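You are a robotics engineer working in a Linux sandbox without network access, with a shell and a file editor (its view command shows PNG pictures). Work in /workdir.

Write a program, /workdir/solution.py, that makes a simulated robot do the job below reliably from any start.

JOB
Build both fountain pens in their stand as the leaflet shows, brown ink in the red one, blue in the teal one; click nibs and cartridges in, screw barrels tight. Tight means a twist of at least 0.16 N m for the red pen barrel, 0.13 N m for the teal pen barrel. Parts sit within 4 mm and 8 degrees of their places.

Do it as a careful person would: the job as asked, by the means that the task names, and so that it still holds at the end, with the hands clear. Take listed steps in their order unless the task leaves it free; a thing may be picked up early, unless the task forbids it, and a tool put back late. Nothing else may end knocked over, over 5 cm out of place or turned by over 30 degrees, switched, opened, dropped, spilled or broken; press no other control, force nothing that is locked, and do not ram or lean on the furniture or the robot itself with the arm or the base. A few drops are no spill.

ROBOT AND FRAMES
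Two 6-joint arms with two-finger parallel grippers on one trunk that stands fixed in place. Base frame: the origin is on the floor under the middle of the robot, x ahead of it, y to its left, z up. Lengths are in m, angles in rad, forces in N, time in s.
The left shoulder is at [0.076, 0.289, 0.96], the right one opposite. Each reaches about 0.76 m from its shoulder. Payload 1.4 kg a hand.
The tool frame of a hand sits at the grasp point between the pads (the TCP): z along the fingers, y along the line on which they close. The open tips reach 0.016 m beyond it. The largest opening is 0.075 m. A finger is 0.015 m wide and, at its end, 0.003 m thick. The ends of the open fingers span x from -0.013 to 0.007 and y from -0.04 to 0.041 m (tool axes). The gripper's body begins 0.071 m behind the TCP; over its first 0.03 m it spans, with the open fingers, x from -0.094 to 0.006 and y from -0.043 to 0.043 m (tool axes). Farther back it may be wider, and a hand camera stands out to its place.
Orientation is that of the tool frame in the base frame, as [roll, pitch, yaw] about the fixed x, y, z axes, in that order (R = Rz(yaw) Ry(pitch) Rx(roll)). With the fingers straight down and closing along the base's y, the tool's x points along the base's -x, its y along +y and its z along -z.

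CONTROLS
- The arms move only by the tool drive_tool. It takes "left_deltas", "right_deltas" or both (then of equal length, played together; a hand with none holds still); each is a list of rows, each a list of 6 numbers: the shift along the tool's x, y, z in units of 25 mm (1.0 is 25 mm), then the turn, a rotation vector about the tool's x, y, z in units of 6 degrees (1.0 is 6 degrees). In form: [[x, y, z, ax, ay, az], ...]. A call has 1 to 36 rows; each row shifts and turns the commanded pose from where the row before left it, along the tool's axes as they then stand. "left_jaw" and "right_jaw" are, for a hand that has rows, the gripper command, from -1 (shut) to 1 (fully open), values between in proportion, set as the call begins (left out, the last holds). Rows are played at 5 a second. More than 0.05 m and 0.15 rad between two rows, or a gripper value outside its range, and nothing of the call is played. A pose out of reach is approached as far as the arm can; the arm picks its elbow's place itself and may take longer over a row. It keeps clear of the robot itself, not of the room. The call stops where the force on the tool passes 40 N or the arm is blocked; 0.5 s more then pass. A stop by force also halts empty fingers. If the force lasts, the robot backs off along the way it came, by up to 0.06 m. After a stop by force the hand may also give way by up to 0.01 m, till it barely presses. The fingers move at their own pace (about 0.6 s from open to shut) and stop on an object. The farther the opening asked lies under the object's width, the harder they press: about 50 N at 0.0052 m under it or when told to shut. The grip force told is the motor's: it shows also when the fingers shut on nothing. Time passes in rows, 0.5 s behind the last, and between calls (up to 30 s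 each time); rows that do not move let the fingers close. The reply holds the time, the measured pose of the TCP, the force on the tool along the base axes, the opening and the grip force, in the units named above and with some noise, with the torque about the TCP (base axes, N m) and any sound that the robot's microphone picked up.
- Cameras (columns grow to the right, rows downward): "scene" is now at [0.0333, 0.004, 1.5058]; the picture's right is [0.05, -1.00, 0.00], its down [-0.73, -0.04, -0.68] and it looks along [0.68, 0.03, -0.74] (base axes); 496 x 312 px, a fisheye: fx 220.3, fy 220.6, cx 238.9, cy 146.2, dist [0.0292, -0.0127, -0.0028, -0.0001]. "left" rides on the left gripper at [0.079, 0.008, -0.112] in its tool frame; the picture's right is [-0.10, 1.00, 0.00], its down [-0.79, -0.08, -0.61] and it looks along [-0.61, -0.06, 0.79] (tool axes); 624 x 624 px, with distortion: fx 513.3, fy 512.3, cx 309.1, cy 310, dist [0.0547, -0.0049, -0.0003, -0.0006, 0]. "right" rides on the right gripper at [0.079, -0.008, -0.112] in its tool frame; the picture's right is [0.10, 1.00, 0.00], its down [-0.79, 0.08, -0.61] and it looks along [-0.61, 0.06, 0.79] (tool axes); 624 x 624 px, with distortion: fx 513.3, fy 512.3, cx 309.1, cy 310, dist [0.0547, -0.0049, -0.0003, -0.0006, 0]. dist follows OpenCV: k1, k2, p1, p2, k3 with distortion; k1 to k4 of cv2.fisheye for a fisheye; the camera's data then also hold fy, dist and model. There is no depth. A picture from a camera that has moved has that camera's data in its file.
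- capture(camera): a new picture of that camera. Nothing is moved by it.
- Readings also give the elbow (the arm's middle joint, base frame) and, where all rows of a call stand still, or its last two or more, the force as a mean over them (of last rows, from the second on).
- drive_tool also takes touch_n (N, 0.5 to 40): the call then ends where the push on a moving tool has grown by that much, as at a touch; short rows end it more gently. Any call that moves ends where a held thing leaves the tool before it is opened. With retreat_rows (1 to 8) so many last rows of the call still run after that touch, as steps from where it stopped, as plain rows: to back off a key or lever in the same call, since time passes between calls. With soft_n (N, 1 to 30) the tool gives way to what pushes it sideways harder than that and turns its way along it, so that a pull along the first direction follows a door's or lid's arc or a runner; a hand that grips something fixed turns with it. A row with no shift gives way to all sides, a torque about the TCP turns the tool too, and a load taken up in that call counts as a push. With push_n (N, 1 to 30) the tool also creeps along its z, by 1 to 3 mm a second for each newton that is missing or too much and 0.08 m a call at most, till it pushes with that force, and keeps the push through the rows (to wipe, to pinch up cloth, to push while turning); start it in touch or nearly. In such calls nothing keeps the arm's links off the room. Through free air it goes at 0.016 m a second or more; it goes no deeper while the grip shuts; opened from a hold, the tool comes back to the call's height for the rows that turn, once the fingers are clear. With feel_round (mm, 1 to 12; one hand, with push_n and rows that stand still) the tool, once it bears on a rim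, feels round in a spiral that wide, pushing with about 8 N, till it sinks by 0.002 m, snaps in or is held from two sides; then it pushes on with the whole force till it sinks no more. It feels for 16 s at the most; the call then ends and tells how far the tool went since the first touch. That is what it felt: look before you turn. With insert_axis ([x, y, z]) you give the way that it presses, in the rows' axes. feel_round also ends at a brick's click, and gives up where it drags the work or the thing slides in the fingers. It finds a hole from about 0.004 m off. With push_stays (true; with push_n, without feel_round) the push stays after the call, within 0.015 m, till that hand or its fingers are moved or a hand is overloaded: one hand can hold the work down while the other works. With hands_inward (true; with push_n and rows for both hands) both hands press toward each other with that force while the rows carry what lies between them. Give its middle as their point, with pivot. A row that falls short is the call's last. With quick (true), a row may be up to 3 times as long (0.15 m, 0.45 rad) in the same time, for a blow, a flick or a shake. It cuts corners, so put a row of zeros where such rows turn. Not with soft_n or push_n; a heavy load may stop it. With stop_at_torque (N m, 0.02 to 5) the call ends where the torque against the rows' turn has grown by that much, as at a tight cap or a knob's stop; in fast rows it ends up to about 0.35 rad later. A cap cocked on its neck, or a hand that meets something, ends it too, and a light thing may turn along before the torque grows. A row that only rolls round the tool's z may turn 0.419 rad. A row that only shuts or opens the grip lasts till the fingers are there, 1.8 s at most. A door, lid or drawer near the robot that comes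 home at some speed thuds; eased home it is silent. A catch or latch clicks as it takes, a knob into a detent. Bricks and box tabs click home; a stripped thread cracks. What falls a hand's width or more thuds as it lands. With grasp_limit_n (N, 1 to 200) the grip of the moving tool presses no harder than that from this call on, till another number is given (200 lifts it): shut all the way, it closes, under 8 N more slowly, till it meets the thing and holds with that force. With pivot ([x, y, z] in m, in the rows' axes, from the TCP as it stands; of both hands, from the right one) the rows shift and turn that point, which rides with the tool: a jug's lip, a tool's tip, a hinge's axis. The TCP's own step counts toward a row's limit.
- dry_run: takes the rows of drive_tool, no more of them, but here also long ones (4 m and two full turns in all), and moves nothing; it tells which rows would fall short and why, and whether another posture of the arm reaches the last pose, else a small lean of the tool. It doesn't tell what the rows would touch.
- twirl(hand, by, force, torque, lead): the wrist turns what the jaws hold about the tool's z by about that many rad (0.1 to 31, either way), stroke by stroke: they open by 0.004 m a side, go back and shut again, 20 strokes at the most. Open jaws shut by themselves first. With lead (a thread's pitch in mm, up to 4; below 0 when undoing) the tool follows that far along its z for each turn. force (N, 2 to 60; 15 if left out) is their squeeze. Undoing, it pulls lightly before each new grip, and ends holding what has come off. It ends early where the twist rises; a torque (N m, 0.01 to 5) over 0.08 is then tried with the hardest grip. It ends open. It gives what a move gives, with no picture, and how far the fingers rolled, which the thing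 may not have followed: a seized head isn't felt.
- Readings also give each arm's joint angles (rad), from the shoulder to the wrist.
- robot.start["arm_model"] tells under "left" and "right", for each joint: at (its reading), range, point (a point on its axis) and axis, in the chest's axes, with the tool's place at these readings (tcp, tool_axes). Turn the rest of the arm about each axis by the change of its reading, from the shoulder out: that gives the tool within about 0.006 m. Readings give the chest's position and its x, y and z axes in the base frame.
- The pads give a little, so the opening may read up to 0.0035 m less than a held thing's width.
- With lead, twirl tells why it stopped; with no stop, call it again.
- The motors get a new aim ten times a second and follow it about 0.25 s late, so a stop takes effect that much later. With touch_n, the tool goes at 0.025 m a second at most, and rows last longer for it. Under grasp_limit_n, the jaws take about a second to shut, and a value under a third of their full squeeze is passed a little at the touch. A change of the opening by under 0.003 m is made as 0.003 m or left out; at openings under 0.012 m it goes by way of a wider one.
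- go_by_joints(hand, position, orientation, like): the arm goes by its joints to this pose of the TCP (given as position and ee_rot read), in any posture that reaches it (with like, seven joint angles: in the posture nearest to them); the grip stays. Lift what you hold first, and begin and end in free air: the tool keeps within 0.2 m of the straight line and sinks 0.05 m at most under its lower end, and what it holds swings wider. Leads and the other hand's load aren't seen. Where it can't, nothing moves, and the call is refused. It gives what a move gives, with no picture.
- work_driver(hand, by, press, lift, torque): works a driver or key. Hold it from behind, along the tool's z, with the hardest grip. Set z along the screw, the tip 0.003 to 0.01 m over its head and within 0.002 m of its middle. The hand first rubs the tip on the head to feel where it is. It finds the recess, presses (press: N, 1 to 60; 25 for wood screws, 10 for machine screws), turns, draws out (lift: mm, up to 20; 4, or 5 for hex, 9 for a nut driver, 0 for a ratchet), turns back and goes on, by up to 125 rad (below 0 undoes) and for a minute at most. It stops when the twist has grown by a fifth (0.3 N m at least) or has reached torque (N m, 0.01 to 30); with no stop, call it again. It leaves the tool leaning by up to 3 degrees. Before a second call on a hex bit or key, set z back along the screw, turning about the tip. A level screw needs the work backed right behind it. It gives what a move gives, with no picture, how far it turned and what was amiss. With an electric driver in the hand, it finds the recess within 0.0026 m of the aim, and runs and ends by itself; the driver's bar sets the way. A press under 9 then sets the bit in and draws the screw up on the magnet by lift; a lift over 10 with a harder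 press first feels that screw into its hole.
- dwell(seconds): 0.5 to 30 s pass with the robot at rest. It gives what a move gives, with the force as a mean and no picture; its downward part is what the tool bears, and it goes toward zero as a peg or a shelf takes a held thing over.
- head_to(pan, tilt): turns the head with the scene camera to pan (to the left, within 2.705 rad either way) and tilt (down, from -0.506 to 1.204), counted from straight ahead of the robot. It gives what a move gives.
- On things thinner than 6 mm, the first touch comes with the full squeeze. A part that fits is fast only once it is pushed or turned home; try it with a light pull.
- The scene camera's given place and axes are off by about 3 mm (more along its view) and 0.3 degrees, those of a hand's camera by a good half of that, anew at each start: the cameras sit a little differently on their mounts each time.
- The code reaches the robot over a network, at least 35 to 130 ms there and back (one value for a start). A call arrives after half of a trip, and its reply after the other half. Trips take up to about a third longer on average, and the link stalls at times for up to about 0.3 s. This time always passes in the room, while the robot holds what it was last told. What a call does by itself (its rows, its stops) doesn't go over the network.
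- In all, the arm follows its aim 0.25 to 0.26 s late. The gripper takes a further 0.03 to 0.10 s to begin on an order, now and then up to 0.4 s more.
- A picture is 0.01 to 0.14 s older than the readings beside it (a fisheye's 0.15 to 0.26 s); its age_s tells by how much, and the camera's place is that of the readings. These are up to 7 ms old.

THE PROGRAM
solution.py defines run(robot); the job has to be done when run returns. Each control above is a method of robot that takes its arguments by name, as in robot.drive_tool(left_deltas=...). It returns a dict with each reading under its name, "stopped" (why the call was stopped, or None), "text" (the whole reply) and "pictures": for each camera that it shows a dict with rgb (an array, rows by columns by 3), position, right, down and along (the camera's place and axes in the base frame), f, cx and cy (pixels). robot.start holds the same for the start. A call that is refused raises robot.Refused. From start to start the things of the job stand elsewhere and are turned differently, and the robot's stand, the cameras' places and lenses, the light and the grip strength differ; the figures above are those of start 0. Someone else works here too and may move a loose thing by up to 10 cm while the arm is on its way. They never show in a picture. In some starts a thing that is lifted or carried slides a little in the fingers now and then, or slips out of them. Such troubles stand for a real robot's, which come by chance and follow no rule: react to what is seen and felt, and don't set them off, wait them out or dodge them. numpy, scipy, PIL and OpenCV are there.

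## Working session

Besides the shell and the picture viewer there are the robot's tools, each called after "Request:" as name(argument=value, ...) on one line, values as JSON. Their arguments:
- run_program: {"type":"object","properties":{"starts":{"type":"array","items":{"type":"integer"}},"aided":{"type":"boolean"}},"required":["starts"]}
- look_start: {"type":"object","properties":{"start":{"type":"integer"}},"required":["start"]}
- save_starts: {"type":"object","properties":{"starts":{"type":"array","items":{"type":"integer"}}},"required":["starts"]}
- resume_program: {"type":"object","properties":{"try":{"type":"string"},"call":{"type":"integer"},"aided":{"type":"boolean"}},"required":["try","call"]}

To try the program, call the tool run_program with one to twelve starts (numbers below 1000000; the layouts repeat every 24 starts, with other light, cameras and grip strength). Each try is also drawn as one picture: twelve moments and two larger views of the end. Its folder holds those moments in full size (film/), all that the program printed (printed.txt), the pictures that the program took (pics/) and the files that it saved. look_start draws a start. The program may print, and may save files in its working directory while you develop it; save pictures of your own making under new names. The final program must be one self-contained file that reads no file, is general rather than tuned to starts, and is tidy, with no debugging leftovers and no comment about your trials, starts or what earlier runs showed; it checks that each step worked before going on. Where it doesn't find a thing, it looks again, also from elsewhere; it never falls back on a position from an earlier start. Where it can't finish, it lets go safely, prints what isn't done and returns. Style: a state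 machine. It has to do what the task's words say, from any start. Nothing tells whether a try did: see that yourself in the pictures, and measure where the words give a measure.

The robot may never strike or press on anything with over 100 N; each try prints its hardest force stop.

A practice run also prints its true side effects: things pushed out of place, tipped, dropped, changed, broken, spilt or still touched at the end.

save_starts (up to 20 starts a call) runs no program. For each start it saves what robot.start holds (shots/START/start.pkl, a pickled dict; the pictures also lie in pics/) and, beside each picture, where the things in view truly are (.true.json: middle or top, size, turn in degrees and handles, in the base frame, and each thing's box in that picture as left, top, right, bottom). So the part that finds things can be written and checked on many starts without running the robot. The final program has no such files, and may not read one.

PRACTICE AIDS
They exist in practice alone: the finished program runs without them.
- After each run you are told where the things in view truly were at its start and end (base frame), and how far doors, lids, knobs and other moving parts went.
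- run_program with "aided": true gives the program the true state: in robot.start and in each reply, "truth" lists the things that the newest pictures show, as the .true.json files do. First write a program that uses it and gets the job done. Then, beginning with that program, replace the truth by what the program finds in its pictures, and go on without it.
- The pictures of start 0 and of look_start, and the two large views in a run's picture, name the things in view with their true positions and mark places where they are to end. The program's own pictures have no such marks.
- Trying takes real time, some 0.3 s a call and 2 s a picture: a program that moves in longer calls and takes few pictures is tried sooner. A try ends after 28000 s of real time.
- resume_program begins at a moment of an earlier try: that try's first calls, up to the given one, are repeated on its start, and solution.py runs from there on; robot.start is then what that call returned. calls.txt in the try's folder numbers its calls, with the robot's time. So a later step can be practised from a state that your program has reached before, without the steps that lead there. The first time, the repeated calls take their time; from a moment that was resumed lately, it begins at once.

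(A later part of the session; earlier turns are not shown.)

```bash
cd /workdir/dev; wc src/*.py; cat src/j_job.py
```

```text
   189    855   5796 src/a_geom.py
   185   1093   8571 src/b1_shapes.py
    71    505   3341 src/b2_parts.py
   136    954   7305 src/c_vision.py
   445   2380  20855 src/d_world.py
   245   1412  12124 src/e_rig.py
   179   1163   9532 src/f1_plan.py
    46    272   2296 src/f2_kinds.py
   144    944   7863 src/g_find.py
   264   1779  13709 src/h_grips.py
   125    724   6400 src/i_bench.py
   495   2522  23766 src/j_job.py
  2524  14603 121558 total
# ---------------------------------------------------------------------------------------------
# The job
# ---------------------------------------------------------------------------------------------

HEAD_VIEWS = ((0.0, 1.0), (0.25, 1.15), (-0.25, 0.85), (0.5, 0.9), (-0.5, 1.1))
MOST_TROUBLES = 9
PRESS_FORCES = (5, 9, 13, 16, 19, 22, 25, 28, 31)
MOST_LEAD = 0.105
TIGHT = {RED: 0.16, TEAL: 0.13}
MOST_TURNS = 6


class Job:
    """The state machine. Each state does one step, checks it, and returns the next state."""

    def __init__(self, robot):
        self.rig = Rig(robot)
        self.world = self.rig.world
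        self.bench = Bench(self.world)
        self.part = self.view = self.screwing = None
        self.last_seen = {}
        self.troubles = 0

    def run(self):
        state = self.survey
        while state:
            try:
                state = state()
            except Trouble as trouble:
                print(f"{self.part.name if self.part else 'table'}: {trouble}")
                self.troubles += 1
                if self.part:
                    self.part.troubles += 1
                state = self.recover if self.troubles < 4 * MOST_TROUBLES and state != self.finish else None
        self.report()

    # States

    def survey(self):
        """Takes the arms out of the way and finds the big things."""
        for hand in sorted(HANDS, key=lambda hand: self.world.tool(hand).p[0]):
            self.rig.park(hand)
        for pan, tilt in HEAD_VIEWS:
            if self.bench.survey(self.rig.head_picture(pan, tilt)):
                break
        else:
            raise Trouble("the stand, the holders and the leaflet are not all to be seen")
        for part in self.bench.parts:
            if part.parent is None and (part.local is not None or part.kind is NIB):
                self.lose(part)
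                self.bench.find_lying(self.bench.overview, part)
        return self.choose

    def choose(self):
        """Takes the parts in the leaflet's order; within a step, the farther pen comes first."""
        kinds = (CAP, NIB, INK, BARREL)
        parts = sorted(self.bench.parts, key=lambda part: (kinds.index(part.kind), -self.socket(part)[0]))
        due = [part for part in parts if not part.done and part.troubles < MOST_TROUBLES
               and all(other.done for other in parts[:parts.index(part)] if other.cap is part.cap)]
        held = [part for part in parts if part.held]
        self.part = (held + due + [None])[0]
        if self.part is None:
            return self.finish
        if self.part.held:
            return self.insert if self.part in due else self.lay
        if self.part.local is None:
            return self.find
        return self.check if self.part.parent is self.part.base else self.pick

    def find(self):
        """Looks for a part whose place is not known: with the head, then with the hands, all over the table."""
        part, world, bench = self.part, self.world, self.bench
        for pan, tilt in HEAD_VIEWS[1:3]:
            if bench.find_lying(self.rig.head_picture(pan, tilt), part) and part.troubles % 3 != 2:
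                return self.pick
            world.forget(part)
        places = [part.place(world).along(part.shape.length / 2)]
        places += [world.pose(part.holder) @ part.kind.slot.along(0.03)] if part.holder else []
        spots = bench.search_spots()
        places += list(spots[np.argsort(norm(spots - self.last_seen.get(part, places[0])))])
        for place in places:
            hand = min(HANDS, key=lambda hand: norm(place - arm_base(hand)))
            if self.watch(hand, place[None], lambda sight: -sight[2], distances=(0.27, 0.33)):
                if bench.find_standing(self.view, part) or bench.find_lying(self.view, part):
                    return self.choose
        part.troubles += 3
        raise Trouble("it is nowhere to be seen")

    def pick(self):
        part = self.part
        grip = self.choose_grip(part)
        self.approach(part, grip)
        if part.parent is None:
            better = self.choose_grip(part, like=grip)
            if better is not grip:
                self.approach(part, better)
            grip = better
        self.close_in(part, grip)
        self.grab(part, grip)
        self.lift(part)
        return self.insert

    def insert(self):
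        """Lines the held part up over its base, with the other hand's camera as a second eye, and lowers it in."""
        part, world, rig = self.part, self.world, self.rig
        hand, kind, helper = part.parent, part.kind, OTHER[part.parent]
        score, spin = placing_spin(world, hand, part, part.local)
        if not np.isfinite(score):
            return self.lay

        def tool(rise):
            return carrying(part.local, part.place(world, rise), spin)

        self.go(hand, tool(kind.entry + SEAT_ROOM), tool(kind.lowered))
        self.allow_slip(part)
        seen = self.look(hand)
        mouth = part.place(world, kind.entry).p
        own_sight = unit((mouth - world.tool(hand) @ world.arms[hand].mount.p) * LEVEL)
        if not self.watch(helper, mouth + np.outer([0, 0.015, 0.03], UP), lambda sight: side_view(sight, own_sight)):
            raise Trouble("the other hand finds no place to watch from")
        if not (seen.get(part.base) or self.seen.get(part.base)):
            raise Trouble(f"the {part.base.name} is not where it was")
        for attempt in range(6):
            for height in (8 * MM, 3.5 * MM) if attempt == 0 else (4 * MM,):
                rig.slide(hand, tool(kind.entry + height), free=attempt == 0)
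                self.allow_slip(part, 0.3)
                if not any([self.look(eye).get(part) for eye in (hand, helper)]):
                    raise Trouble("it is not to be seen in the fingers")
                rig.settle(hand, tool(kind.entry + height), height / 5, part.local.p, (UP, 4), tries=4)
            rig.slide(hand, tool(kind.lowered), free=False)
            self.allow_contact(part)
            self.look(helper)
            offset = part.offset(world)
            print("lowered", offset / MM)
            if offset[2] < kind.entry - 3 * MM and norm(offset[:2]) < 3.5 * MM:
                break
        else:
            rig.slide(hand, tool(kind.entry + SEAT_ROOM), free=False)
            raise Trouble("it does not find its way in")
        if kind is INK:
            return self.press
        self.release(part)
        return self.check

    def check(self):
        """Looks at a part in its base, and tells what it still needs."""
        part, world = self.part, self.world
        middle = part.place(world).along(part.shape.length - 0.015)
        seen = any([self.look(hand).get(part) for hand in HANDS if self.sees(hand, middle)])
        for hand in sorted(HANDS, key=lambda hand: norm(middle - arm_base(hand))):
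            if not seen and self.watch(hand, middle + np.outer([-0.015, 0.015], UP), side_view):
                seen = self.seen.get(part)
        if not seen:
            self.lose(part)
            raise Trouble("it is not in its place")
        rise = part.offset(world)[2]
        print("check", part.name, part.offset(world) / MM)
        if part.kind is BARREL and not part.tight:
            return self.hold
        if part.kind is BARREL and rise > 3 * MM:
            part.tight = False
            raise Trouble("it is tight, but not down")
        if rise > 3 * MM or (part.kind in (NIB, INK) and not part.clicked):
            return self.press
        part.done = True
        self.bench.put_in_base(part, 0.0, 0.1 * MM)
        print(f"The {part.name} is in.")
        return self.choose

    def press(self):
        """Presses a part straight down, harder step by step, till it clicks."""
        part, world, rig = self.part, self.world, self.rig
        if not part.held:
            grips = pressing_grips(world, part)
            if not grips:
                raise Trouble("there is no grip to press it with")
            grip = grips[int(part.troubles) % min(3, len(grips))]
            self.approach(part, grip)
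            self.close_in(part, grip)
            self.grab(part, grip)
        hand, point = part.parent, part.local.along(part.kind.entry)
        tool = world.tool(hand)
        goal = tool.turned(rot_between(world.pose(part).axis, UP), tool @ point)
        goal = goal.shifted(np.r_[self.socket(part)[:2], part.place(world, part.kind.entry + part.kind.loose).p[2]] - goal @ point)
        outward = unit((goal.p - arm_base(hand)) * LEVEL)
        rig.sounds, pressed = "", 0
        for force in PRESS_FORCES[:2] if part.kind is CAP else PRESS_FORCES:
            aims = [rig.bearing_aim(hand, goal, point, force * (share * outward - UP)) for share in (0, 0.1, 0.2, 0.3)]
            aims = [aim for aim in aims if norm(world.arms[hand].tool(aim).p - goal.p) < MOST_LEAD + 0.012]
            if not aims or "snap" in rig.sounds:
                break
            rig.send(hand, aims[:1], rest=2)
            pressed = force
            print("press", force, rig.force(hand), rig.sounds)
        part.clicked = "snap" in rig.sounds
        rig.send(hand, [rig.bearing_aim(hand, goal, point, share * pressed * -UP) for share in (0.4, 0)], rest=2)
        if part.kind is NIB and not part.clicked:
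            part.clicked = self.holds_fast(part)
        self.release(part, 0.0 if part.clicked else None)
        if part.kind is not CAP and not part.clicked:
            raise Trouble(f"it did not click under {pressed} N")
        part.troubles += part.kind is CAP
        return self.check

    def hold(self):
        """One hand takes the cap, so that the pen does not turn along with its barrel."""
        barrel, world, rig = self.part, self.world, self.rig
        plans = screwing_plans(world, barrel.cap)
        if not plans:
            raise Trouble("there is no room for both hands")
        self.screwing = plan = plans[min(3 * int(barrel.troubles), len(plans) - 1)]
        print("plan", plan.hold.hand, plan.hold.tilt / DEG, plan.hold.spin / DEG, plan.hold.height, plan.turn.tilt / DEG, plan.turn.spin / DEG, plan.turn.height, plan.angle / DEG)
        rig.park(plan.turn.hand)
        self.approach(barrel.cap, plan.hold, TURN_GAP)
        self.close_in(barrel.cap, plan.hold, TURN_GAP)
        self.shut_on(barrel.cap, plan.hold.hand)
        world.doubt(barrel.cap, 1.5 * DEG * LEVEL, 0)
        return self.reach

    def reach(self):
        """The other hand goes round the barrel. An empty stroke tells what the joints' friction reads as."""
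        barrel, plan, hand = self.part, self.screwing, self.screwing.turn.hand
        self.approach(barrel, plan.turn, TURN_GAP, alone=False)
        self.close_in(barrel, plan.turn, TURN_GAP)
        self.rig.follow(hand, self.rig.readings_for(hand, plan.stroke(self.world.pose(barrel))), rest=3)
        plan.idle_twist = self.twist()
        self.look(hand)
        return self.turn

    def turn(self):
        """One stroke. The fingers slip on the barrel before they overdo it; they squeeze harder once it is down."""
        barrel, world, rig, plan = self.part, self.world, self.rig, self.screwing
        hand, pen = plan.turn.hand, world.pose(barrel)
        rig.follow(hand, rig.readings_for(hand, plan.stroke(pen)[::-1]), gap=TURN_GAP, wait=3)
        world.doubt(barrel.cap, 0.4 * DEG * LEVEL, 0)
        world.doubt(barrel, 0, 0.5 * MM * UP)
        if self.look(hand).get(barrel) is False:
            raise Trouble("it is not to be seen between the fingers")
        pen = world.pose(barrel)
        start = plan.stroke(pen)[0]
        rig.settle(hand, start, 1.5 * MM, slack=(UP, 2), tries=2)
        rig.sounds = ""
        self.shut_on(barrel, hand, plan.squeeze)
        upright = Pose(p=np.r_[self.socket(barrel)[:2], pen.p[2] - 3 * MM])
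        rig.follow(hand, rig.readings_for(hand, plan.stroke(pen, upright)), free=False, rest=3)
        plan.felt(self.twist() - plan.idle_twist)
        print("stroke", len(plan.twists), plan.squeeze, "%.3f" % plan.twists[-1], rig.sounds, barrel.offset(world)[2] / MM, angle_between(pen.axis, UP) / DEG)
        if "crack" in rig.sounds:
            barrel.troubles = MOST_TROUBLES
            raise Trouble("its thread cracked")
        barrel.tight = plan.is_tight(TIGHT[barrel.colour])
        if not barrel.tight and len(plan.twists) * plan.angle > MOST_TURNS * 2 * np.pi:
            raise Trouble("it does not get tight")
        return self.let_go if barrel.tight else self.turn

    def let_go(self):
        barrel, plan = self.part, self.screwing
        print(f"The {barrel.name} took a twist of {plan.twists[-1]:.2f} N m.")
        for hand in (plan.turn.hand, plan.hold.hand):
            self.rig.relax(hand)
        for hand in (plan.turn.hand, plan.hold.hand):
            self.rig.jaw(hand, TURN_GAP)
            self.back_off(hand)
        self.world.doubt(barrel.cap, 1.5 * DEG * LEVEL, 0)
        self.bench.put_in_base(barrel, 0.0, 2 * MM)
        return self.check

    def lay(self):
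        """Lays the held part on a free spot, turned so that it can be taken up in a better grip."""
        part, world, rig = self.part, self.world, self.rig
        hand = part.parent
        for room in (0.06, 0.045, 0.03):
            poses = laying_poses(world, part, self.bench.free_spots(room))
            if poses:
                break
        else:
            raise Trouble("there is no place to lay it")

        def tool(height):
            return carrying(part.local, poses[0].shifted(height * UP), grip_on(part).spin)

        self.go(hand, tool(0.035), tool(0))
        self.allow_slip(part)
        self.look(hand)
        for height in (10, 5, 0, -4):
            if not rig.pressed(hand):
                rig.slide(hand, tool(height * MM), free=height > 5)
        rig.relax(hand)
        pose = world.pose(part)
        rig.jaw(hand, 2 * part.shape.radius + 14 * MM)
        middle = pose.along(part.kind.waist) * LEVEL + (TABLE + part.shape.radius) * UP
        world.put(part, None, lying_pose(middle, part.kind.waist, bearing(pose.axis)), [DEG, DEG, 8 * DEG],
                  5 * MM * LEVEL + 0.3 * MM * UP, part.shape.centre[2])
        self.back_off(hand)
        self.spot_again(hand, part)
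        part.troubles += 0.5
        return self.choose

    def recover(self):
        """Frees the fingers of what they are not carrying, backs off and looks at the table anew."""
        for hand in sorted(HANDS, key=lambda hand: -self.world.tool(hand).p[2]):
            part = next((part for part in self.bench.parts if part.parent == hand), None)
            self.rig.relax(hand)
            if part and self.rig.gap(hand) < 2.5 * MM:
                self.lose(part)
            elif part and part.offset(self.world)[2] < part.kind.entry - 3 * MM and norm(part.offset(self.world)[:2]) < 4 * MM:
                self.release(part)
            elif part:
                self.rig.slide(hand, self.world.tool(hand).shifted(0.03 * UP), free=False)
            elif self.world.tool(hand).p[2] < TABLE + 0.2:
                self.rig.jaw(hand, max(self.rig.gap(hand), TURN_GAP))
                self.back_off(hand)
        return self.survey

    def finish(self):
        for hand in HANDS:
            self.rig.park(hand)

    def report(self):
        missing = [part.name for part in self.bench.parts if not part.done]
        print("Not done: " + ", ".join(missing) if missing else "Both pens are built.")

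    # Looking

    def socket(self, part):
        return part.cap.place(self.world).p

    def look(self, hand):
        """Takes a picture with a hand's camera; gives, for each thing that should show, whether it does."""
        for part in self.bench.parts:
            if part.held and self.rig.gap(part.parent) < 2.5 * MM:
                self.lose(part)
                raise Trouble("it slipped out of the fingers")
        self.view = self.rig.picture(hand)
        self.seen = self.world.observe(self.view)
        for part in self.bench.parts:
            if part.held and self.seen.get(part) is False:
                self.allow_slip(part, 3)
                self.seen[part] = self.world.refit(self.view, part)
        return self.seen

    def sees(self, hand, point):
        seen_from = (self.world.tool(hand) @ self.world.arms[hand].mount).inv() @ point
        return seen_from[2] < 0.36 and angle_between(seen_from, UP) < 28 * DEG

    def watch(self, hand, targets, merit, **options):
        """Takes a hand's camera to where it sees the target points, and looks; False if it can't get there."""
        for tool in viewpoints(self.world, hand, targets, merit, **options)[:6]:
            if self.rig.travel(hand, tool, gap=FULL_GAP):
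                self.look(hand)
                return True
        return False

    def spot_again(self, hand, part):
        """Looks at a part that lies on the table; it may have rolled or been moved."""
        self.lose(part)
        self.look(hand)
        if not self.bench.find_lying(self.view, part):
            raise Trouble("it is not where it was")

    def lose(self, part):
        if part.local is not None:
            self.last_seen[part] = self.world.pose(part).p
        self.world.forget(part)

    def allow_slip(self, part, amount=1.0):
        self.world.doubt(part, amount * np.array([0.1, 4, 0.1]) * DEG, amount * np.array([2, 0.05, 2]) * MM)

    def allow_contact(self, part):
        self.allow_slip(part, 0.5)
        self.world.shake(part.parent, 2.0)

    # Moving

    def go(self, hand, tool, then, alone=True, **options):
        """Travels to a tool pose; the other arm is parked first if it is in the way there or at the pose after."""
        if alone and not arms_apart(self.world, hand, [tool, then]):
            self.rig.park(OTHER[hand])
        if not self.rig.travel(hand, tool, **options):
            if alone:
                self.rig.park(OTHER[hand])
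            if not self.rig.travel(hand, tool, **options):
                raise Trouble(f"the {hand} arm finds no free way")

    def choose_grip(self, part, like=None):
        """A grip with which the part can be put in, or else laid down anew; `like` is kept while it will do."""
        world, pose = self.world, self.world.pose(part)
        grips = fetching_grips(world, part)
        if not grips and is_lying(pose):
            grips = moving_grips(world, part)
        if not grips:
            raise Trouble("there is no grip on it")
        same = [grip for grip in grips if like and (grip.hand, grip.tilt) == (like.hand, like.tilt)]
        if same and np.isfinite(rate_grips(world, part, [like], [pose], 0.04)[0]):
            return like
        return grips[int(part.troubles) // 2 % min(3, len(grips))]

    def approach(self, part, grip, gap=None, alone=True):
        """Travels to a hand's breadth from the grip, and makes sure that the part is there."""
        world, hand = self.world, grip.hand
        pose = world.pose(part)
        back = 0.06 if joint_margin(world.arms[hand].read_joints(grip.tool(pose, 0.06))) > 0.05 else 0.04
        self.go(hand, grip.tool(pose, back), grip.tool(pose), alone, gap=gap or opening_for(part) + 8 * MM)
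        if part.parent is None:
            return self.spot_again(hand, part)
        block = part.parent if part.parent in self.bench.holders else self.bench.stand
        world.doubt(block, 0.3 * DEG * UP, MM * LEVEL)
        seen = self.look(hand)
        if not (seen.get(part) or seen.get(block)):
            raise Trouble(f"the {block.name} is not where it was")

    def close_in(self, part, grip, gap=None):
        """Brings the open fingers round the part, correcting by sight on the way."""
        world, rig, hand = self.world, self.rig, grip.hand
        lying, seen = part.parent is None, False
        for back, tolerance, slack in ((0.025, 1.8 * MM, 3), (0.005 if lying else 0, 1.2 * MM, 1)):
            rig.slide(hand, grip.tool(world.pose(part), back), gap=gap or opening_for(part))
            seen |= any(map(self.look(hand).get, world.family(part)))
            if not seen:
                if part.troubles >= 2 and not part.done:
                    self.lose(part)
                raise Trouble(f"the {part.name} is not to be seen before the fingers")
            goal = grip.tool(world.pose(part), back)
            if rig.settle(hand, goal, tolerance, slack=(goal.axis, slack)) > 5 * MM:
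                raise Trouble("the fingers do not get to their place")
        if lying and not rig.pressed(hand):
            rig.slide(hand, grip.tool(world.pose(part), -0.003), free=False)

    def shut_on(self, part, hand, squeeze=FULL_SQUEEZE):
        self.rig.jaw(hand, 0, squeeze)
        width = (self.rig.gap(hand) + 1.4 * MM) / (2 * part.shape.radius)
        if not (0.55 < width < 1.4 if part.parent is None else abs(width - 1) * part.shape.radius < 1.2 * MM):
            raise Trouble(f"the {hand} fingers closed to {self.rig.gap(hand) / MM:.1f} mm")

    def grab(self, part, grip):
        world, hand = self.world, grip.hand
        self.shut_on(part, hand)
        part.local = part.local.turned(rot_z(grip.skew), part.local.along(grip.height))
        world.hand_over(part, hand, grip.height)
        world.doubt(part, 3 * DEG, np.array([1, 3, 1.5]) * MM)
        for height in (grip.height - 0.01, grip.height + 0.01):
            world.constrain(part, height, EY, 0, 0.2 * MM)
        world.doubt(part, 0.3 * grip.skew, 0.005 * grip.skew)

    def lift(self, part):
        hand = part.parent
        self.rig.slide(hand, self.world.tool(hand).shifted(0.04 * UP), free=False)
        self.allow_slip(part)
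        if self.look(hand).get(part) is False:
            raise Trouble("it is not to be seen in the fingers")

    def release(self, part, rise=None):
        """Lets go of a part that stands in its base."""
        hand = part.parent
        self.rig.relax(hand)
        self.rig.jaw(hand, 2 * part.shape.radius + 16 * MM)
        self.bench.put_in_base(part, part.kind.loose if rise is None else rise, 4 * MM)
        if part.kind is not CAP:
            self.world.doubt(part.cap, DEG * LEVEL, 0)
        self.back_off(hand)

    def back_off(self, hand):
        tool = self.world.tool(hand)
        for way in (-tool.axis, unit(UP - tool.axis), UP):
            if joint_margin(self.world.arms[hand].read_joints(tool.shifted(0.05 * way))) > 0:
                return self.rig.slide(hand, tool.shifted(0.05 * way), free=False)

    def holds_fast(self, nib):
        """A light pull: a nib section that has clicked in lifts its cap along."""
        world, hand = self.world, nib.parent
        start = world.tool(hand)
        self.rig.slide(hand, start.shifted(0.01 * UP), free=False)
        world.doubt(nib.cap, DEG * LEVEL, 6 * MM * UP)
        self.allow_contact(nib)
        self.watch(OTHER[hand], nib.cap.place(world).p + np.outer([0.04, 0.07], UP), side_view)
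        lifted, gap = nib.cap.offset(world)[2], nib.offset(world)[2]
        print("pull", lifted / MM, gap / MM)
        self.rig.slide(hand, start, free=False)
        self.bench.put_in_base(nib.cap, 0.0, 0.1 * MM)
        return lifted > 4 * MM and gap < 2 * MM

    def twist(self):
        """The twist between the two hands about the pen's axis, as read."""
        pen, plan = self.world.pose(self.part), self.screwing
        return (self.rig.twist_on(plan.turn.hand, pen) - self.rig.twist_on(plan.hold.hand, pen)) / 2


def side_view(sight, other_sight=None):
    """Rates a line of sight: best is one from the side and, if another is given, across that."""
    across = 1 if other_sight is None else norm(np.cross(sight, other_sight))
    return 1.5 * across * (1 - 0.5 * sight[2] ** 2) - 2 * max(0, 0.3 + sight[2])


def run(robot):
    Job(robot).run()
```

```bash
cd /workdir/dev; cat src/i_bench.py src/f2_kinds.py src/e_rig.py
```

```text
# ---------------------------------------------------------------------------------------------
# The things on the table
# ---------------------------------------------------------------------------------------------

LEVEL = np.array([1, 1, 0])


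class Bench:
    """The stand, the holders and the parts, and how they are found."""

    def __init__(self, world):
        self.world = world
        self.stand = Thing("stand", STAND)
        self.holders = [Thing("holder", HOLDER), Thing("holder", HOLDER)]
        self.parts = []
        for pen in (RED, TEAL):
            base = self.stand
            for kind in (CAP, NIB, INK, BARREL):
                self.parts.append(Part(kind, INK_FOR[pen] if kind is INK else pen, base))
                base = base if kind is INK else self.parts[-1]
        self.overview = None

    def of_kind(self, kind):
        return [part for part in self.parts if part.kind is kind]

    def survey(self, view):
        """Finds the big things in a picture of the head's camera; False if one is missing."""
        world, eye = self.world, self.world.eye(view)
        solids, found = [], []
        for shape, pattern, least in ((LEAFLET, LEAFLET_PATTERN, 0.55), (STAND, STAND_PATTERN, 1.0),
                                      (HOLDER, HOLDER_PATTERN, 0.58), (HOLDER, HOLDER_PATTERN, 0.58)):
            score, pose = pattern.spot(view, eye, solids)
            if score < least:
                return False
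            solids.append((shape, pose))
            found.append(pose)
        first = self.stand.local is None
        poses = found[1:2] + (self.stock(view, found[2:]) if first else self.match_holders(found[2:]))
        world.scenery = solids[:1]
        for thing, pose in zip([self.stand] + self.holders, poses):
            world.put(thing, None, pose, 1.5 * DEG * UP, 5 * MM * LEVEL)
        if first:
            for holder in self.holders:
                world.put(Thing("peg", PEG), holder, BARREL.slot, 0, 0)
            for part in self.parts:
                if part.holder:
                    self.put_in_slot(part, part.holder)
        self.overview = view
        return True

    def stock(self, view, poses):
        """Tells which way round the holders stand and which parts each one has; gives their poses."""
        def fits(part, pose):
            nearby = [(pose @ part.kind.slot).shifted(shift) for shift in np.mgrid[-2:3, -4:5, :1].reshape(3, -1).T * 3 * MM]
            return likeness(view, self.world.eye(view), part.shape, nearby, HOLDER.height - part.kind.slot.p[2] + 3 * MM).max()

        def best_order(parts, poses):
            return max((sum(map(fits, order, poses)), i, order) for i, order in enumerate((parts, parts[::-1])))

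        ways = itertools.product(*[(pose, pose @ Pose(rot_z(np.pi))) for pose in poses])
        poses = max(ways, key=lambda way: sum(best_order(self.of_kind(kind), way)[0] for kind in (CAP, BARREL)))
        for kind in (CAP, INK, BARREL):
            for part, holder in zip(best_order(self.of_kind(kind), poses)[2], self.holders):
                part.holder = holder
        return list(poses)

    def match_holders(self, poses):
        """The poses in the order of the holders, each the way round that it was before."""
        poses = min((poses, poses[::-1]), key=lambda order: sum(norm(pose.p - holder.local.p)
                                                                for pose, holder in zip(order, self.holders)))
        return [pose if pose.R[:, 0] @ holder.local.R[:, 0] > 0 else pose @ Pose(rot_z(np.pi))
                for pose, holder in zip(poses, self.holders)]

    def put_in_slot(self, part, holder):
        self.world.put(part, holder, part.kind.slot, 1 * DEG * LEVEL, 0.4 * MM, 10 * MM)

    def put_in_base(self, part, rise, doubt):
        self.world.put(part, part.base, part.seat.shifted(rise * UP), 1.5 * DEG * LEVEL,
                       0.3 * MM * LEVEL + doubt * UP, min(part.kind.entry, 30 * MM) / 2)

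    def find_lying(self, view, part):
        """Looks in a picture for a part that lies about."""
        score, pose = spot_lying(self.world, view, part)
        if score < 0.2:
            return False
        if view.fisheye:
            self.world.put(part, None, pose, [DEG, DEG, 8 * DEG], 5 * MM * LEVEL + 0.3 * MM * UP, part.shape.centre[2])
            return True
        return self.world.adopt(view, part, pose, [DEG, DEG, 10 * DEG], 10 * MM * LEVEL + 0.3 * MM * UP)

    def find_standing(self, view, part):
        """Looks in a hand's picture for a part in its base or in its holder."""
        for holder in [None] + (self.holders if part.holder else []):
            if holder:
                self.put_in_slot(part, holder)
            else:
                self.put_in_base(part, part.kind.loose, 4 * MM)
            if self.world.refit(view, part):
                return True
            self.world.forget(part)
        return False

    def footprint(self):
        """The corners of the big things; what lies between them is surely table."""
        solids = [(thing.shape, self.world.pose(thing)) for thing in [self.stand] + self.holders] + self.world.scenery
        return np.vstack([pose @ shape.corners for shape, pose in solids])

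    def search_spots(self):
        spots = table_grid(0.14)
        return spots[Convex(self.footprint()).distance(spots + MM * UP) < 0.13]

    def free_spots(self, room):
        """Points of the table that are this far from all things: between them or, where the head sees table, before them."""
        world, view, corners, spots = self.world, self.overview, self.footprint(), table_grid(0.035)
        solids = [(thing.shape, world.pose(thing)) for thing in world.things if thing.parent not in HANDS] + world.scenery
        free = np.min([shape.distance(pose.inv() @ (spots + 2 * MM * UP)) for shape, pose in solids], 0) > room
        around = view.pixels(view.given.inv() @ (spots[:, None] + circle(np.zeros(3), 0.05, 0.03)[0]))
        pale = bilinear(view.colour_map(PALE, 1), around).min(1) > 0.4
        between, before = (Convex(np.vstack([corners, corners - ahead * EX])).distance(spots + MM * UP) < 0 for ahead in (0, 0.13))
        spots = spots[free & (between | before & pale)]
        return spots[np.argsort(norm(spots - HANDY_SPOT))[:30]]


def table_grid(step):
    return np.mgrid[0.2:0.8:step, -0.49:0.5:step, :1].reshape(3, -1).T + TABLE * UP
# ---------------------------------------------------------------------------------------------
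# The parts
# ---------------------------------------------------------------------------------------------


class Kind:
    """A kind of part. Heights are in mm: `seat` on its base; over that, `entry` where it first meets the
    base, `lowered` where the fingers let it go, and `loose` where it then rests. On the part itself, the
    fingertips come down to `reach`, or take it at `waist` if it lies. `slot` is its place in a holder."""

    def __init__(self, name, shape, slot=None, **heights):
        self.name, self.shape = name, shape
        self.slot = slot and Pose(p=np.array(slot) * MM)
        self.seat, self.entry, self.lowered, self.loose, self.reach, self.waist = (
            heights[key] * MM for key in ("seat", "entry", "lowered", "loose", "reach", "waist"))


CAP = Kind("cap", cap_shape, (25, 0, 24), seat=8, entry=24, lowered=3, loose=0, reach=33, waist=49)
NIB = Kind("nib section", nib_shape, seat=21, entry=39, lowered=9, loose=1.3, reach=43, waist=46)
INK = Kind("cartridge", cartridge_shape, (-25, 0, 34), seat=51, entry=11, lowered=2, loose=5, reach=18, waist=29)
BARREL = Kind("barrel", barrel_shape, (75, 0, 46), seat=51, entry=38, lowered=4, loose=3, reach=24, waist=34)
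COLOUR_NAMES = {RED: "red", TEAL: "teal", BROWN: "brown", BLUE: "blue"}
INK_FOR = {RED: BROWN, TEAL: BLUE}


class Part(Thing):
    def __init__(self, kind, colour, base):
        super().__init__(f"{COLOUR_NAMES[colour]} {kind.name}", kind.shape(colour), colour)
        self.kind, self.base = kind, base
        self.seat = Pose(p=(SOCKET_X[colour] if kind is CAP else 0, 0, kind.seat))
        self.cap = self if kind is CAP else base.cap
        self.holder = None
        self.clicked = self.tight = self.done = False
        self.troubles = 0

    @property
    def held(self):
        return self.parent in HANDS

    def place(self, world, rise=0.0):
        """Its pose in the room once it is in, or this far above that."""
        return world.pose(self.base) @ self.seat.shifted(rise * UP)

    def offset(self, world, height=0.0):
        """Where a point of its axis is against where it belongs."""
        return self.place(world, height).inv() @ world.pose(self).along(height)
# ---------------------------------------------------------------------------------------------
# Driving the arms
# ---------------------------------------------------------------------------------------------

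STIFFNESS = np.array([80.0, 80.0, 80.0, 10.0, 10.0, 10.0])
FRICTION_BAND = np.array([0.35, 1.5, 1.0, 1.2, 0.92, 0.78]) * DEG
FRICTION_BIAS = np.array([0, -0.25, -0.2, 0, 0, 0]) * DEG
JOINT_SCATTER = np.array([0.06, 0.1, 0.16, 0.3, 0.12, 0.2]) * DEG
TRUST = np.array([0.7, 0.7, 0.6, 0.3, 0.5, 0.3])
FULL_GAP = 0.075
FULL_SQUEEZE = 200
REST_ROW = [0.0] * 6


class Trouble(Exception):
    """A step did not work out."""


class Servo:
    """One arm's commanded joints. A joint moves only once its aim leads it by enough to beat its
    friction; that lead is learnt for both ways."""

    def __init__(self, hand, q):
        self.hand, self.aim = hand, q.copy()
        self.forth, self.back = FRICTION_BIAS + FRICTION_BAND, FRICTION_BIAS - FRICTION_BAND

    def load(self, q):
        """The friction of the shoulder and of the elbow grows with the weight on them."""
        _, points, axes = arm_chain(self.hand, q)
        lever = np.abs(np.cross(axes[1:3], points[4] - points[1:3])[:, 2])
        return np.r_[1, (lever + 0.04) / [0.39, 0.29], 1, 1, 1]

    def lead(self, q, way=0):
        return self.load(q) * np.where(way > 0, self.forth, np.where(way < 0, self.back, (self.forth + self.back) / 2))

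    def aims_along(self, q, path):
        """Aims that draw the joints from q through the path, and the way that each joint goes last."""
        lead, way, aims = self.aim - q, np.zeros(6), []
        for goal in path:
            moving = np.abs(goal - q) > 0.015 * DEG
            way = np.where(moving, np.sign(goal - q), way)
            wanted = np.where(moving, self.lead(goal, way), lead)
            if not aims and np.abs(wanted - lead).max() > 0.3 * DEG:
                aims.append(q + lead + 0.9 * (wanted - lead))
            q, lead = np.where(moving, goal, q), wanted
            aims.append(q + lead)
        return aims, way

    def learn(self, before, after, way):
        stuck = np.abs(after - before) < 0.03 * DEG
        surprise = (self.aim - after + way * stuck * 0.04 * DEG - self.lead(after, way)) / self.load(after)
        change = np.abs(way) * np.clip(surprise, -DEG, DEG) * np.where(stuck, 1, TRUST)
        shared = np.clip(norm(after - before) / (8 * DEG), 0, 0.5)
        self.forth = self.forth + change * np.where(way > 0, 1, shared)
        self.back = self.back + change * np.where(way < 0, 1, shared)
        width = np.clip(self.forth - self.back, 1.2 * FRICTION_BAND, 3.2 * FRICTION_BAND)
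        self.forth, self.back = (np.where(way < 0, self.back + width, self.forth),
                                 np.where(way < 0, self.back, self.forth - width))

    def rows(self, aims):
        """The rows of drive_tool that lead through these aims."""
        rows = []
        for aim in aims:
            aim = np.clip(aim, JOINT_LOW + 0.02, JOINT_HIGH - 0.01)
            start, end = forward(self.hand, self.aim), forward(self.hand, aim)
            count = int(max(norm(end.p - start.p) / 0.035, np.abs(aim - self.aim).sum() / 0.14)) + 1
            for share in np.arange(1, count + 1) / count:
                end = forward(self.hand, self.aim + share * (aim - self.aim))
                step = start.inv() @ end
                rows.append(np.r_[step.p / 0.025, vec_of(step.R) / (6 * DEG)].tolist())
                start = end
            self.aim = aim
        return rows


class Rig:
    """The robot, kept in step with the filter."""

    def __init__(self, robot):
        self.robot = robot
        start = robot.start
        pictures = {hand: start["pictures"].get(hand) or robot.capture(camera=hand)["pictures"][hand] for hand in HANDS}
        views = [View(hand, pictures[hand]) for hand in HANDS]
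        self.world = World({view.camera: self.read_pose(start, view.camera).inv() @ view.given for view in views})
        self.reply = None
        self.sounds = ""
        self.take(start)
        for view in views:
            self.world.sight_fingers(view)
        self.servos = {hand: Servo(hand, self.joints(hand)) for hand in HANDS}
        self.aim_unsure = set(HANDS)

    # Readings

    @staticmethod
    def read_pose(reply, hand):
        return Pose(Rotation.from_euler("xyz", reply[hand + "_ee_rot"]).as_matrix(), reply[hand + "_position"])

    def joints(self, hand):
        return self.world.arms[hand].q

    def gap(self, hand):
        return self.world.arms[hand].gap

    def force(self, hand):
        return np.array(self.reply[hand + "_ft_force"])

    def pressed(self, hand):
        """Whether the force on the tool is more than the joints' friction explains."""
        return self.force(hand)[2] > 8 or norm(self.force(hand)) > 14

    def twist_on(self, hand, line):
        """The torque on the tool about the z axis of a pose."""
        lever = self.world.tool(hand).p - line.p
        return (self.reply[hand + "_torque"] + np.cross(lever, self.force(hand))) @ line.axis

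    def take(self, reply):
        self.reply = reply
        self.sounds += str(reply.get("heard") or "")
        for hand in HANDS:
            self.take_joints(hand, np.delete(reply[hand + "_joint angles"], 2), self.read_pose(reply, hand))
            self.world.arms[hand].gap = reply[hand + "_finger_gap"]
        return reply

    def take_joints(self, hand, q, pose):
        """The joint angles are told coarsely; the tool's pose refines them."""
        tool = forward(hand, q)
        weight = np.array([6, 6, 6, 1, 1, 1])
        J = jacobian(hand, q, tool.p) * weight[:, None]
        left = np.r_[pose.p - tool.p, vec_of(pose.R @ tool.R.T)] * weight
        self.world.joints_read(hand, q + np.linalg.solve(J.T @ J + 0.1 * np.eye(6), J.T @ left))

    def picture(self, camera):
        view = View(camera, self.robot.capture(camera=camera)["pictures"][camera])
        if camera in HANDS:
            self.take_joints(camera, self.joints(camera), view.given @ self.world.arms[camera].mount.inv())
            self.world.sight_fingers(view)
        return view

    def head_picture(self, pan, tilt):
        self.take(self.robot.head_to(pan=pan, tilt=tilt))
        return self.picture("scene")

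    # Moves

    def send(self, hand, aims, gap=None, squeeze=FULL_SQUEEZE, wait=0, rest=1):
        """Plays the aims between rows of waiting and of rest; the fingers start for `gap` at once."""
        servo = self.servos[hand]
        rows = [REST_ROW] * wait + servo.rows(aims) + [REST_ROW] * rest
        options = {}
        if gap is not None:
            options = {hand + "_jaw": float(np.clip(2 * gap / FULL_GAP - 1, -1, 1)), "grasp_limit_n": squeeze}
        for first in range(0, len(rows), 36):
            reply = self.take(self.robot.drive_tool(**{hand + "_deltas": rows[first:first + 36]}, **options))
            if reply["stopped"]:
                servo.aim = self.joints(hand).copy()
                self.aim_unsure.add(hand)
                raise Trouble(f"the {hand} arm was stopped ({reply['stopped']})")

    def follow(self, hand, path, free=True, **options):
        """Draws the joint readings through the path; in free air the friction is learnt on the way."""
        servo, before = self.servos[hand], self.joints(hand)
        aims, way = servo.aims_along(before, path)
        self.send(hand, aims, **options)
        if free and np.abs(self.joints(hand) - path[-1]).max() > 4 * DEG:
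            self.relax(hand)
            raise Trouble(f"the {hand} arm does not follow")
        if free and not self.pressed(hand):
            servo.learn(before, self.joints(hand), way)

    def readings_for(self, hand, tools):
        path = [self.world.arms[hand].read_joints(tool) for tool in tools]
        if any(joint_margin(q) < 0 for q in path):
            raise Trouble(f"the {hand} arm does not reach that far")
        return path

    def slide(self, hand, goal, **options):
        """Goes straight to a true tool pose."""
        start = self.world.tool(hand)
        count = int(max(norm(goal.p - start.p), 0.1 * norm(vec_of(start.R.T @ goal.R))) / 0.008) + 1
        tools = [start.toward(goal, (i + 1) / count) for i in range(count)]
        self.follow(hand, self.readings_for(hand, tools), **options)

    def travel(self, hand, goal, **options):
        """Goes round everything to a true tool pose; False if there is no way."""
        q = self.world.arms[hand].read_joints(goal)
        gap = max(self.gap(hand), options.get("gap") or 0)
        route = plan_route(Room(self.world, hand), q, gap) if joint_margin(q) > 0 else None
        if route:
            self.follow(hand, route, **options)
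        return bool(route)

    def park(self, hand):
        goal = self.world.arms[hand].tool(parked(hand))
        if norm(self.world.tool(hand).p - goal.p) > 0.04 and not self.travel(hand, goal):
            raise Trouble(f"the {hand} arm has no free way back")
        if hand in self.aim_unsure:
            aim = forward(hand, self.servos[hand].aim)
            angles = Rotation.from_matrix(aim.R).as_euler("xyz")
            with contextlib.suppress(self.robot.Refused):
                self.take(self.robot.go_by_joints(hand=hand, position=aim.p.tolist(), orientation=angles.tolist(),
                                                  like=self.reply[hand + "_joint angles"]))
                self.servos[hand] = Servo(hand, self.servos[hand].aim)
                self.aim_unsure.remove(hand)

    def miss(self, hand, goal, point):
        """The shift of a point in the tool's frame, and the turn, that are left to the goal."""
        tool = self.world.tool(hand)
        return goal @ point - tool @ point, vec_of(goal.R @ tool.R.T)

    def settle(self, hand, goal, tolerance, point=(0, 0, 0), slack=(UP, 1.0), tries=5):
        """Brings a point of the tool to its place in the goal pose, and tells how far off it stays. Along the
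        direction in `slack` it may be that many times further off. Each joint that moves adds its own scatter,
        so as few move as will do."""
        direction, times = slack
        weight = np.diag([1, 1, 1, 0.04, 0.04, 0.04])
        weight[:3, :3] -= (1 - 1 / times) * np.outer(direction, direction)
        for attempt in range(tries + 1):
            wanted = weight @ np.concatenate(self.miss(hand, goal, point))
            if norm(wanted) < tolerance * (1 + 0.1 * attempt) or attempt == tries or (attempt and self.pressed(hand)):
                return norm(wanted)
            q, arm = self.joints(hand), self.world.arms[hand]
            J = weight @ jacobian(hand, arm.true_joints(q), self.world.tool(hand) @ point)
            used = np.array(list(itertools.product((0, 1), repeat=6))[1:])
            normal = J.T @ J * used[:, None] * used[..., None] + 1e-6 * np.eye(6)
            steps = np.linalg.solve(normal, (J.T @ wanted * used)[..., None])[..., 0]
            cost = norm(steps @ J.T - wanted) ** 2 + used @ (norm(J.T) * JOINT_SCATTER) ** 2
            self.follow(hand, [q + steps[cost.argmin()]], rest=2)

    def jaw(self, hand, gap, squeeze=FULL_SQUEEZE):
        self.send(hand, [], gap, squeeze, rest=2 if squeeze == FULL_SQUEEZE else 6)

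    def relax(self, hand):
        """Takes the strain out of the arm, so that it does not jump when the fingers open."""
        self.send(hand, [self.joints(hand) + self.servos[hand].lead(self.joints(hand))])

    def load_lead(self, hand, q, point, force):
        """How far the aims must lead for the tool to bear with a force on a point of it."""
        true = self.world.arms[hand].true_joints(q)
        return jacobian(hand, true, forward(hand, true) @ point)[:3].T @ force / STIFFNESS

    def bearing_aim(self, hand, goal, point, force):
        """The aim at which the tool, stopped at the goal on its way down, bears on a point with this force."""
        q, above = self.readings_for(hand, [goal, goal.shifted(5 * MM * UP)])
        return q + self.servos[hand].lead(q, np.sign(q - above) * np.any(force)) + self.load_lead(hand, q, point, force)
```

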